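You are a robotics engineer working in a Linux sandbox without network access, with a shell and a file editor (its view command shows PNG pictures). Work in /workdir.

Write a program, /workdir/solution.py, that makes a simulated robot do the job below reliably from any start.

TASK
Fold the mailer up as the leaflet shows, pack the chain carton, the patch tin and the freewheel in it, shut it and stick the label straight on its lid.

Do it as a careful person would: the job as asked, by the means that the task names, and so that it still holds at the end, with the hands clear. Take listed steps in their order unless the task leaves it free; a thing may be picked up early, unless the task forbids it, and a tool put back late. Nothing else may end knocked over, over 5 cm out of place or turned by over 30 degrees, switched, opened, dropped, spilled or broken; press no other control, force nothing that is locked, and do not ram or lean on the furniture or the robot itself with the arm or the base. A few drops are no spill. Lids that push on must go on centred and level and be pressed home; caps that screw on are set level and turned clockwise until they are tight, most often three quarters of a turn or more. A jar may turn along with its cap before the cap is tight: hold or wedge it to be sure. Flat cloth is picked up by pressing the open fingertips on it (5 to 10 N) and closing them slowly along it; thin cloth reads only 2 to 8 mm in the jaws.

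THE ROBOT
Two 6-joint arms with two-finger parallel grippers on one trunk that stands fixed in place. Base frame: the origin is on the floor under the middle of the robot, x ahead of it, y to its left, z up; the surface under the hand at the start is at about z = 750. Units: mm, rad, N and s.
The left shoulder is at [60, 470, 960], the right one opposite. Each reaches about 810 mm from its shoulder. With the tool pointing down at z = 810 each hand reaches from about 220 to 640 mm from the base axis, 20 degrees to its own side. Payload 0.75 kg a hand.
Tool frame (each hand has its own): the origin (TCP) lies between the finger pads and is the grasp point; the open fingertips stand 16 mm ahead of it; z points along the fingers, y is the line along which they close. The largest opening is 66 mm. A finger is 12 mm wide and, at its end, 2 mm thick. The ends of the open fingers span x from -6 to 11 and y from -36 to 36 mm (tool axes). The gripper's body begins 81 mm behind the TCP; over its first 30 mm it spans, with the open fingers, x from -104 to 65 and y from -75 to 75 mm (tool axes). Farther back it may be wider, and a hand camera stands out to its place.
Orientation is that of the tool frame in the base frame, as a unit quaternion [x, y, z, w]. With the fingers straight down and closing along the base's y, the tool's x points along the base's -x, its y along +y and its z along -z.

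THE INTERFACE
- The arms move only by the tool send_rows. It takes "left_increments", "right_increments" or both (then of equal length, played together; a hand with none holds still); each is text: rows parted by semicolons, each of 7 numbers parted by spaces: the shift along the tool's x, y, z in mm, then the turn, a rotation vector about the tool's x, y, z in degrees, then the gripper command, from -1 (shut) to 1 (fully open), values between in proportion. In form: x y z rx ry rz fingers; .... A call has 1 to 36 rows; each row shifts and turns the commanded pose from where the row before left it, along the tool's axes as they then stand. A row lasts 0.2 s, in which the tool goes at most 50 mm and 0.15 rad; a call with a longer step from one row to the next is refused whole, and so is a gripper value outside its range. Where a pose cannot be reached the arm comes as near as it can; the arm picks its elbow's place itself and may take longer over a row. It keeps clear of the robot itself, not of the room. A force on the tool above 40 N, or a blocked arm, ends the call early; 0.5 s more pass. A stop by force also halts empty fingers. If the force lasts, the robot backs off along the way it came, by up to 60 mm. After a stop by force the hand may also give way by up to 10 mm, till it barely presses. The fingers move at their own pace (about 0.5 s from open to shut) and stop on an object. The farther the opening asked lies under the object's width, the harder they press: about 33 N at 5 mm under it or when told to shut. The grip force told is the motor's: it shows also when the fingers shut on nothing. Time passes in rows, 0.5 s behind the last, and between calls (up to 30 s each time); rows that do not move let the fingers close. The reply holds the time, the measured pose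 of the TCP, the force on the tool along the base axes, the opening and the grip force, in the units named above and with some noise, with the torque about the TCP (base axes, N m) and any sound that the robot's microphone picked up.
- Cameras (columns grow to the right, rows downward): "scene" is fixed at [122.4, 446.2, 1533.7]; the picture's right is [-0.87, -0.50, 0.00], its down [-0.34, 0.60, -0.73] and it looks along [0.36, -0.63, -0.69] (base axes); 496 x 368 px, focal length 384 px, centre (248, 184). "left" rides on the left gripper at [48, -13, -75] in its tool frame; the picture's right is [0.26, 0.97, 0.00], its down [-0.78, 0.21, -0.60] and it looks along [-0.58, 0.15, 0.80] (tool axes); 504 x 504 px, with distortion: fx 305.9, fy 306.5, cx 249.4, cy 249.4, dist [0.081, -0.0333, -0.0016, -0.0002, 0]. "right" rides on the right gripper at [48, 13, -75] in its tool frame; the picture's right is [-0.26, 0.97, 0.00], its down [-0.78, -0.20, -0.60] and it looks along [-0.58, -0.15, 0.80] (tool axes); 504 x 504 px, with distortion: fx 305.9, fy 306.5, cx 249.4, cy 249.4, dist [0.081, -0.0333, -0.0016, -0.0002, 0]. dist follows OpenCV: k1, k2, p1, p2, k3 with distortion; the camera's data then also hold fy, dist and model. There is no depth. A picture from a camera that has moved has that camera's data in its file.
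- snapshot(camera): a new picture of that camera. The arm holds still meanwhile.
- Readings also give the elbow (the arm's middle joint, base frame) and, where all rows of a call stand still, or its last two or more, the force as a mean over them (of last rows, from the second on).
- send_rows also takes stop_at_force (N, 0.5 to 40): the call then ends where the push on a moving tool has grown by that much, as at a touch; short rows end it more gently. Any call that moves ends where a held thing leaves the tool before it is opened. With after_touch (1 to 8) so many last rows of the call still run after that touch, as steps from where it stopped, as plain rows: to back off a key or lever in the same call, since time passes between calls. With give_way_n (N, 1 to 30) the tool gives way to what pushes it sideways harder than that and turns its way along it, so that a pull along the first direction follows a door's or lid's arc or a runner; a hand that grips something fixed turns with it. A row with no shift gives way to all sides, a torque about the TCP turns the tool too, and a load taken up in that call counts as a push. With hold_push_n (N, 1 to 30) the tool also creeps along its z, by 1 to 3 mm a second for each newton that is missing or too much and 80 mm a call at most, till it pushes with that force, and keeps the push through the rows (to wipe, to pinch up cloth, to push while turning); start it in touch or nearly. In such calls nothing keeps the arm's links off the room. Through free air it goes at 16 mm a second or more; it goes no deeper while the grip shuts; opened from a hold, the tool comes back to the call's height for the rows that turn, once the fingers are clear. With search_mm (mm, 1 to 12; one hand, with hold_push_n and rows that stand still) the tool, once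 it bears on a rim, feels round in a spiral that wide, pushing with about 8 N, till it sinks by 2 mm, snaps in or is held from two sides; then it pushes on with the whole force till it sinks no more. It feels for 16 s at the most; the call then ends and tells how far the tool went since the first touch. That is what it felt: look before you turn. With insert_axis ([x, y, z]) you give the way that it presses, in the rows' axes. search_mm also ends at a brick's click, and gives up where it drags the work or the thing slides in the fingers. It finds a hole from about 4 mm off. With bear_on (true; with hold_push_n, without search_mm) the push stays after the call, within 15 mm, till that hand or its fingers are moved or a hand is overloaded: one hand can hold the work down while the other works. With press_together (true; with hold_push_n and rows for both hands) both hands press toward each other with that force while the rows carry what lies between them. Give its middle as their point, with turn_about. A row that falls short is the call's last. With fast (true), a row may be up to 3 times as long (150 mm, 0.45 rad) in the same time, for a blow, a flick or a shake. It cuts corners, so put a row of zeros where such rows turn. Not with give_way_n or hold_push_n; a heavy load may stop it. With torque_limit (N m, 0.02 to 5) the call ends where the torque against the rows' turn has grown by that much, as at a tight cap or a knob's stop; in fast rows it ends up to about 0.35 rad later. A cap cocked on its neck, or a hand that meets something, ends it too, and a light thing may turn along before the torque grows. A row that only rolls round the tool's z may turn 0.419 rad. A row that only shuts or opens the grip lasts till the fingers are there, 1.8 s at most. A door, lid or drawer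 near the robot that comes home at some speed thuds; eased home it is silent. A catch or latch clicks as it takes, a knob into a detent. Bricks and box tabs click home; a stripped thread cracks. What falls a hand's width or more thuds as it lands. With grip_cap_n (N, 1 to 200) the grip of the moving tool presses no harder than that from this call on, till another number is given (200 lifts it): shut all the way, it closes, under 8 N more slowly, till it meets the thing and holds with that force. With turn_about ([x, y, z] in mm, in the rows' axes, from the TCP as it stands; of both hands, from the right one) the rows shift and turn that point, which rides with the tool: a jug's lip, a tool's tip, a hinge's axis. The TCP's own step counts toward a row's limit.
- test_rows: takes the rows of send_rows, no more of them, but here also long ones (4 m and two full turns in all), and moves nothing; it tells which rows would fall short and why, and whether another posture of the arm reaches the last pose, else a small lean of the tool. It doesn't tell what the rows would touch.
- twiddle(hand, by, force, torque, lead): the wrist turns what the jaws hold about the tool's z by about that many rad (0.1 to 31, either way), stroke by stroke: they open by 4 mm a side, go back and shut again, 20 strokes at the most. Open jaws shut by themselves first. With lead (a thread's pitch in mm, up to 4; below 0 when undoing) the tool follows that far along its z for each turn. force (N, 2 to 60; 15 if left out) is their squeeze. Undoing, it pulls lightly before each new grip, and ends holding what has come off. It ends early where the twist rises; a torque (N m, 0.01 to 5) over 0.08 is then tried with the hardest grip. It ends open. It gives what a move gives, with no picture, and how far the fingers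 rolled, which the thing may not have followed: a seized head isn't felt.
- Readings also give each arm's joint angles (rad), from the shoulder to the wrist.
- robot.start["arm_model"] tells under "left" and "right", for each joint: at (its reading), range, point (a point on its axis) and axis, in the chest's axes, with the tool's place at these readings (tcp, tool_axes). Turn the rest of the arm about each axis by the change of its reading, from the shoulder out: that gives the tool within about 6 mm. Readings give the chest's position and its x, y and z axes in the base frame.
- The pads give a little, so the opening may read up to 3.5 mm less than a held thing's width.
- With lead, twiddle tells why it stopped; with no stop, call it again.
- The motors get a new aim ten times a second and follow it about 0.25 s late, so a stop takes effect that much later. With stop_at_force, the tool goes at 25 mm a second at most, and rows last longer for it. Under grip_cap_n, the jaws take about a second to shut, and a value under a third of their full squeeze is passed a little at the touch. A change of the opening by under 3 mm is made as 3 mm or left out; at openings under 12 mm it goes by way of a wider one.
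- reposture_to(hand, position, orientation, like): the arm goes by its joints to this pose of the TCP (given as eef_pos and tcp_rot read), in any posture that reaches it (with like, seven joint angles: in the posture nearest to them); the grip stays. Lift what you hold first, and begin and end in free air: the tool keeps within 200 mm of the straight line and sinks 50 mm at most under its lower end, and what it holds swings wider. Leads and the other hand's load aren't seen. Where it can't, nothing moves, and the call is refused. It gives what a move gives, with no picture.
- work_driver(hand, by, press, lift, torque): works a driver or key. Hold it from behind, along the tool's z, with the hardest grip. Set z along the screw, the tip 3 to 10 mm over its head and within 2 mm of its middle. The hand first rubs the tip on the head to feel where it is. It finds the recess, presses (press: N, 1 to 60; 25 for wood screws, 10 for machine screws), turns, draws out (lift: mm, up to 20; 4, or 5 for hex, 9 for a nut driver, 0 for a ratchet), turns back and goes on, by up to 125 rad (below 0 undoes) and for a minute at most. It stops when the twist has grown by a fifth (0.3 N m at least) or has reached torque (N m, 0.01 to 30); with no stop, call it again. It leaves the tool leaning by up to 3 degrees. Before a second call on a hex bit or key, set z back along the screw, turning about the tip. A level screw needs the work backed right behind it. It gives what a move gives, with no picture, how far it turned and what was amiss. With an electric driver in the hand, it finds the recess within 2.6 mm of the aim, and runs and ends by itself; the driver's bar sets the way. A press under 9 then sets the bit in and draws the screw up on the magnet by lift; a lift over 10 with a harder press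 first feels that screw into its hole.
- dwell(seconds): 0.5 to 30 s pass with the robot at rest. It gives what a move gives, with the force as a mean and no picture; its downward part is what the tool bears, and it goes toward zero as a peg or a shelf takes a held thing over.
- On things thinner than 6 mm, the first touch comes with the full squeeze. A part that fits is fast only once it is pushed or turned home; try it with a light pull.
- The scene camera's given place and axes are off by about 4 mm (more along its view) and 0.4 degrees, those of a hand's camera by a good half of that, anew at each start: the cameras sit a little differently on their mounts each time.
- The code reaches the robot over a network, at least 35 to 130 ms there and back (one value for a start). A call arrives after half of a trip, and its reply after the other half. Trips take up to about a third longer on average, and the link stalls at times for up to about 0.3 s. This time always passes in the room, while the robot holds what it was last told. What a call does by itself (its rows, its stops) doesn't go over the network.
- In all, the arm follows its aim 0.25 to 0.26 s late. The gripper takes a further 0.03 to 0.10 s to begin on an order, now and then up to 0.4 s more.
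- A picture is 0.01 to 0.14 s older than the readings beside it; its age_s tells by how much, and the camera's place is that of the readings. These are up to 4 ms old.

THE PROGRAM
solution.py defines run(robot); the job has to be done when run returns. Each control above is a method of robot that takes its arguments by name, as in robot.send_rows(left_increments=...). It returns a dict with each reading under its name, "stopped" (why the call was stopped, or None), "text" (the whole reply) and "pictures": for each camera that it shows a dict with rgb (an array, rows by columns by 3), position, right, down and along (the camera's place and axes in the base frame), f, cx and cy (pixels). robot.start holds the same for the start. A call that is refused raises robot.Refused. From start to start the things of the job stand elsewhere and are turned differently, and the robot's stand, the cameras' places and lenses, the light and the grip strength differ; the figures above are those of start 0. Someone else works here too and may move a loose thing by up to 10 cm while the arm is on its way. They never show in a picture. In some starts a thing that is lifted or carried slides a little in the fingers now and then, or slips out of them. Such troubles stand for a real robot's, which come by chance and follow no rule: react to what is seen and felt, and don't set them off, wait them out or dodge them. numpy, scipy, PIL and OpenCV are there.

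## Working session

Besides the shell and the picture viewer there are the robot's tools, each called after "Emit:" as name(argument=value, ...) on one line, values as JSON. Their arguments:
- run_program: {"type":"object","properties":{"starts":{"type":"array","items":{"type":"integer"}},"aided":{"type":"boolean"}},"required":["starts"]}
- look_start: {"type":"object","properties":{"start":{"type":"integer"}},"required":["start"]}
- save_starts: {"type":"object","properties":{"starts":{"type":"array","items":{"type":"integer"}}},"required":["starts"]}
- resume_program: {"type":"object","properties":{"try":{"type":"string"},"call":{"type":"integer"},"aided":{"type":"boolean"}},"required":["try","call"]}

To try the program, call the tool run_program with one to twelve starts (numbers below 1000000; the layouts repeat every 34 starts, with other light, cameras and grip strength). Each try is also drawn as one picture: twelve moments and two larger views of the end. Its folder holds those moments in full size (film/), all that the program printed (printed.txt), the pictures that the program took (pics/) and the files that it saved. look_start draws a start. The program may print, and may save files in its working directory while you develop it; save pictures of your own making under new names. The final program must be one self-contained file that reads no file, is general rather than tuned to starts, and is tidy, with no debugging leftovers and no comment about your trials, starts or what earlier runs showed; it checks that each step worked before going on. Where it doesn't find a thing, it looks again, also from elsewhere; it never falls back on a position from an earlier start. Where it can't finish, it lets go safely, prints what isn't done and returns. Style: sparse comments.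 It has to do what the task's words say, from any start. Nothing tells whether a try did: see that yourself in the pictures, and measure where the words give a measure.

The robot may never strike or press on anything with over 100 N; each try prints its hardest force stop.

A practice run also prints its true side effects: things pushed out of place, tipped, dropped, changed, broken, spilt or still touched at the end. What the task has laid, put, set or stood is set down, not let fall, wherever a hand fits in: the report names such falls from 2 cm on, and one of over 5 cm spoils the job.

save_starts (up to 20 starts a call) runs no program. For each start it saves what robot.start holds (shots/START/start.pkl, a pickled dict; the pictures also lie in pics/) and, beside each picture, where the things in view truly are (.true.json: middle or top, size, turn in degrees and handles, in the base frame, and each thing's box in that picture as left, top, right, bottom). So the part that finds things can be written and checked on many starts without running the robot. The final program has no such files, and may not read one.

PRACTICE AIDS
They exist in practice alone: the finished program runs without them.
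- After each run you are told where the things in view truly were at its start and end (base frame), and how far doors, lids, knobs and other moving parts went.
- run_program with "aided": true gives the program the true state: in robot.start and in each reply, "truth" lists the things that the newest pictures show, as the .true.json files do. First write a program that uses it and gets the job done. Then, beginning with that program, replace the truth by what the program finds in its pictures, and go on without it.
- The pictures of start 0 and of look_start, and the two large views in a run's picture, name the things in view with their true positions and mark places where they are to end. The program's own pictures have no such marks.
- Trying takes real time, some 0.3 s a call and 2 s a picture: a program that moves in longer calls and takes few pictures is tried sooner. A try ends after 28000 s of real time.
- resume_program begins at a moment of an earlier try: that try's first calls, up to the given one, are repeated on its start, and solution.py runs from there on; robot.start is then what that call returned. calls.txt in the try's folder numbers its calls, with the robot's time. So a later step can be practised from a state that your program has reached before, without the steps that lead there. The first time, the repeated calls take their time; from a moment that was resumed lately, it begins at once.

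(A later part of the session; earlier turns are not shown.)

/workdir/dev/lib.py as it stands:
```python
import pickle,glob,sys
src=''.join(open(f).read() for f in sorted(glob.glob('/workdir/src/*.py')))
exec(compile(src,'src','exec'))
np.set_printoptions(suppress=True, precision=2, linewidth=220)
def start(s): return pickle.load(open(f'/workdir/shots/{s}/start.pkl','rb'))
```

```bash
cd /workdir; for s in 12 7 31; do echo == $s; cut -c1-170 runs/087_start$s/notes.txt | head -40; done; ls runs/087_start12 runs/087_start12/film; cat dev/calls.py dev/show.py dev/sv.py
```

```text
== 12
cal [ 5.3 -0.5 -0. ] [1.3 2.5 2.7 0.8 1.1 1.2 0.5]
26 survey {'patch': (311, 219, 7), 'freew': (254, 80, 0), 'chain': (539, 195, 31)}
26 room 628 294 l [-429.7  301.4  324.4] e[-1.1  4.1  0.9] F[7 7 1] w66 [306 -210 751 y-58 t0]  
30 gripped l [-368.   225.6    2.3] e[-2.4 -2.7  0.3] F[-6 -1  4] w39 [306 -210 751 y-58 t0]  
33 down l [-313.4  388.6    2. ] e[-1.5 -0.2 -0. ] F[ 3  1 11] w39 [306 -210 751 y-58 t0]  
38 gripped l [-278.2   82.7    3. ] e[-1.1 -0.2 -1. ] F[-3  1  7] w18 [306 -210 751 y-58 t0]  
46 survey {'patch': (477, 262, 0), 'freew': (261, 79, 0), 'chain': (539, 196, 31)}
50 gripped l [-275.1   85.3    2.3] e[-2.7 -2.9 -1.7] F[-10   1   7] w19 [306 -210 751 y-58 t0]  
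58 survey {'patch': (478, 262, 0), 'freew': (267, 78, 0), 'chain': (540, 195, 31)}
62 gripped l [-269.4   91.3    3.7] e[-1.4 -1.2 -0.3] F[-6  0  6] w18 [306 -210 751 y-58 t0]  
70 survey {'patch': (478, 262, 0), 'freew': (274, 77, 0), 'chain': (539, 196, 31)}
74 gripped l [-264.5  138.3    1.4] e[-1.9 -2.5 -2.6] F[1 0 8] w17 [306 -210 751 y-58 t0]  
82 survey {'patch': (478, 262, 0), 'freew': (263, 76, 0), 'chain': (539, 196, 30)}
86 gripped l [-269.1   88.6    5. ] e[-1.1 -0.5  1. ] F[-7  2  6] w18 [306 -210 751 y-58 t0]  
94 survey {'patch': (478, 262, 0), 'freew': (269, 74, 0), 'chain': (540, 195, 31)}
98 gripped l [-264.3   93.3    3.9] e[-0.7  0.3 -0.1] F[-7  2  6] w18 [306 -210 751 y-58 t0]  
106 survey {'patch': (478, 261, 0), 'freew': (277, 73, 0), 'chain': (539, 196, 31)}
110 gripped l [-258.9  141.2    1.7] e[-1.4  0.2 -2.3] F[-2  1  9] w17 [306 -210 751 y-58 t0]  
118 survey {'patch': (477, 261, 0), 'freew': (270, 73, 0), 'chain': (540, 195, 31)}
122 gripped l [-261.2   92.3    4.7] e[0.  0.7 0.7] F[0 2 7] w18 [306 -210 751 y-58 t0]  
130 survey {'patch': (478, 261, 0), 'freew': (278, 70, 0), 'chain': (539, 195, 31)}
134 gripped l [-256.5  139.7    1.8] e[-1.6 -0.2 -2.2] F[-4  1  6] w17 [306 -210 751 y-58 t0]  
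142 survey {'patch': (478, 261, 0), 'freew': (269, 70, 0), 'chain': (539, 196, 30)}
FAILED 142 the table is not cleared ['prepare', 'clear_table']
END 142 354.8 [306 -210 751 y-58 t0] 
== 7
cal [8.6 3.6 0.4] [1.  0.2 0.5 0.6 0.7 0.5 0.5 1. ]
26 survey {'patch': (585, -19, 147), 'freew': (407, 130, 0), 'chain': (529, 207, 116)}
26 room 697 297 l [-451.  -268.7  321.3] e[-1.  -1.1  1.8] F[-2 10  2] w66 [320 -212 751 y-122 t0]  
30 gripped l [-353.2 -114.4    4.1] e[-1.8 -3.4  0.1] F[ 0 -1  8] w17 [320 -212 751 y-122 t0]  
38 survey {'patch': (585, -19, 146), 'freew': (400, 127, 0), 'chain': (528, 207, 116)}
42 gripped l [-348.4 -116.5    2.9] e[-2.1 -1.  -1.1] F[1 2 7] w17 [320 -212 751 y-122 t0]  
50 survey {'patch': (585, -19, 146), 'freew': (397, 126, 0), 'chain': (527, 207, 117)}
54 gripped l [-344.2 -117.2    2.6] e[-2.1  0.  -1.4] F[0 2 8] w18 [320 -212 751 y-122 t0]  
62 survey {'patch': (585, -19, 146), 'freew': (394, 121, 0), 'chain': (527, 208, 117)}
66 gripped l [-339.  -118.3    4.6] e[-1.7  0.5  0.6] F[ 0 -2  9] w17 [320 -212 751 y-122 t0]  
74 survey {'patch': (585, -19, 146), 'freew': (390, 118, 0), 'chain': (528, 207, 117)}
78 gripped l [-335.  -120.4    3.7] e[-1.4 -1.4 -0.3] F[ 0 -3  6] w16 [320 -212 751 y-122 t0]  
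86 survey {'patch': (586, -19, 146), 'freew': (386, 116, 0), 'chain': (527, 208, 116)}
90 gripped l [-330.7 -121.1    3.2] e[-1.1 -0.  -0.8] F[1 3 7] w17 [320 -212 751 y-122 t0]  
98 survey {'patch': (585, -19, 146), 'freew': (383, 112, 0), 'chain': (527, 207, 117)}
102 gripped l [-324.3 -122.2    4.2] e[-1.1 -0.2  0.2] F[0 1 9] w16 [320 -212 751 y-122 t0]  
110 survey {'patch': (585, -19, 146), 'freew': (379, 107, 0), 'chain': (527, 208, 117)}
114 gripped l [-320.2 -122.8    3.3] e[-2.  -0.1 -0.7] F[0 0 6] w17 [320 -212 751 y-122 t0]  
122 survey {'patch': (585, -19, 146), 'freew': (375, 104, 0), 'chain': (528, 207, 117)}
126 gripped l [-315.8 -124.8    4.2] e[-2.1 -0.5  0.2] F[-1 -4  6] w16 [320 -212 751 y-122 t0]  
134 survey {'patch': (585, -19, 147), 'freew': (372, 101, 0), 'chain': (527, 207, 116)}
138 gripped l [-306.2 -115.1    3.6] e[ 0.1  0.  -0.4] F[-1  1  8] w16 [320 -212 751 y-122 t0]  
146 survey {'patch': (585, -19, 146), 'freew': (364, 99, 0), 'chain': (528, 207, 117)}
FAILED 146 the table is not cleared ['prepare', 'clear_table']
END 146 368.6 [320 -212 751 y-122 t0] 
== 31
cal [ 2.2  0.2 -0. ] [0.4 2.5 1.6 1.3 0.6 0.9 0.9]
26 survey {'patch': (520, 202, 18), 'freew': (280, 137, 0), 'chain': (482, 61, 133)}
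26 room 625 342 l [-462.3    4.7  325.5] e[-0.9 -1.4  2.1] F[ 1 12  3] w66 [253 -145 751 y-99 t0]  
30 gripped l [-298.6   -7.4    4.3] e[-0.1 -1.4  0.3] F[-1 -1  7] w17 [253 -145 751 y-99 t0]  
38 survey {'patch': (519, 203, 18), 'freew': (270, 138, 0), 'chain': (481, 61, 132)}
42 gripped l [-296.9  -13.6    3.6] e[-0.1 -1.6 -0.4] F[-1 -1  4] w17 [253 -145 751 y-99 t0]  
50 survey {'patch': (519, 203, 18), 'freew': (267, 138, 0), 'chain': (481, 61, 133)}
54 gripped l [-296.9  -19.3    3.5] e[-0.1 -0.1 -0.5] F[-2  0  6] w17 [253 -145 751 y-99 t0]  
62 survey {'patch': (519, 203, 18), 'freew': (260, 138, 0), 'chain': (481, 61, 132)}
66 gripped l [-295.6  -26.2    3.4] e[-0.1 -0.4 -0.6] F[-3  0  6] w17 [253 -145 751 y-99 t0]  
74 survey {'patch': (520, 202, 18), 'freew': (254, 137, 0), 'chain': (481, 61, 133)}
78 gripped l [-294.1  -32.3    4.2] e[-0.3  0.4  0.2] F[ 0 -2  6] w17 [253 -145 751 y-99 t0]  
86 survey {'patch': (520, 203, 18), 'freew': (244, 139, 0), 'chain': (481, 61, 133)}
90 gripped l [-293.7  -37.7    8.1] e[-0.4  0.6  4.1] F[1 2 3] w30 [253 -145 751 y-99 t0]  
98 survey {'patch': (520, 203, 18), 'freew': (241, 138, 0), 'chain': (482, 61, 133)}
102 gripped l [-289.7  -41.4   11.3] e[ 0.4 -0.1  7.3] F[2 3 3] w29 [253 -145 751 y-99 t0]  
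110 survey {'patch': (520, 203, 18), 'freew': (236, 137, 0), 'chain': (481, 60, 133)}
114 gripped l [-291.4  -44.9    9.1] e[-0.8  0.5  5.1] F[2 1 5] w29 [253 -145 751 y-99 t0]  
122 survey {'patch': (519, 203, 18), 'freew': (235, 137, 0), 'chain': (481, 61, 133)}
126 gripped l [-290.5  -46.2    8.8] e[0.1 0.6 4.8] F[3 1 5] w30 [253 -145 751 y-99 t0]  
134 survey {'patch': (520, 203, 18), 'freew': (233, 137, 0), 'chain': (481, 61, 133)}
138 gripped l [-291.7  -47.5    8.9] e[-1.5  1.6  4.9] F[2 3 4] w29 [253 -145 751 y-99 t0]  
146 survey {'patch': (519, 203, 18), 'freew': (230, 139, 0), 'chain': (481, 61, 133)}
FAILED 146 the table is not cleared ['prepare', 'clear_table']
END 146 371.6 [253 -145 751 y-99 t0] 
runs/087_start12:
calls.txt
film
film.png
log.pkl
notes.txt
pics
printed.txt
solution.py
states.pkl

runs/087_start12/film:
00_0s.png
01_26s.png
02_50s.png
03_72s.png
04_90s.png
05_114s.png
06_151s.png
07_181s.png
08_214s.png
09_257s.png
10_304s.png
11_355s.png
# calls.py run a b : readings of calls a..b in the blank's frame
import sys,glob,pickle
exec(open('/workdir/dev/lib.py').read())
run=glob.glob('/workdir/runs/%03d_*'%int(sys.argv[1]))[0]; L=pickle.load(open(run+'/log.pkl','rb')); np.set_printoptions(suppress=True,precision=1,linewidth=200)
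for n,name,k,r in L:
    if int(sys.argv[2])<=n<=int(sys.argv[3]) and 'left_eef_pos' in r:
        m=[t for t in r.get('truth',[]) if t['name']=='mailer']; pl=Place(*m[0]['centre'][:2],np.radians(m[0]['yaw'])) if m else pl
        o='%d %s %s'%(n,name,[int(x) for x in (*pl.xyt[:2],np.degrees(pl.xyt[2]))])
        for h in HANDS:
            if h+'_increments' in k:
                R=Rot.from_quat(r[h+'_tcp_rot']).as_matrix()
                o+=' %s%d %s F%s w%.0f'%(h[0],k[h+'_increments'].count(';')+1,pl.local(r[h+'_eef_pos']+R@TIP),np.array(r[h+'_force'])@pl.R,r[h+'_gripper_width'])
        print(o,r.get('stopped') and r['stopped'][:30] or '')
# show.py n [scale] [cam]: the last n pictures of the newest run side by side, brightened
import cv2,glob,numpy as np,sys,os
r=sorted(glob.glob('/workdir/runs/*'),key=os.path.getmtime)[-1]; n=int(sys.argv[1]); k=float(sys.argv[2]) if len(sys.argv)>2 else 1
fs=[f for f in sorted(glob.glob(r+'/pics/*.png'),key=lambda f:int(f.split('/')[-1].split('_')[0])) if (sys.argv[3] in f.split('/')[-1] if len(sys.argv)>3 else 'scene' not in f)][-n:]
ims=[cv2.imread(f) for f in fs]; c=min(len(ims),3 if len(ims)!=4 else 2)
while len(ims)%c: ims.append(ims[0]*0)
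im=np.vstack([np.hstack(ims[i:i+c]) for i in range(0,len(ims),c)]); im=(255*(im/255.)**.75).astype(np.uint8)
cv2.imwrite('/workdir/tmp/m.png',cv2.resize(im,None,fx=k,fy=k,interpolation=cv2.INTER_CUBIC)); print([f.split('/')[-1] for f in fs])
exec(open('/workdir/dev/lib.py').read())
def load(run):
    run=glob.glob('/workdir/runs/'+run)[0]
    L=pickle.load(open(run+'/log.pkl','rb')); st,states=pickle.load(open(run+'/states.pkl','rb'))
    return L,states
def survey(run):
    L,states=load(run); S=states[max(states)]
    class R0: start=L[0][3]
    b=Bot(R0); T={}
    for h,a in b.arms.items(): a.offset,a.mount=S['arms'][h]['offset'],S['arms'][h]['mount']
    views=[]
    for n,name,k,r in L:
        for t in r.get('truth',[]): T[t['name']]=t
        if 'left_eef_pos' in r: b.update(r)
        if name=='snapshot': views.append(View(r['pictures'][k['camera']],b.arms.get(k['camera'])))
    return b,views,T
```

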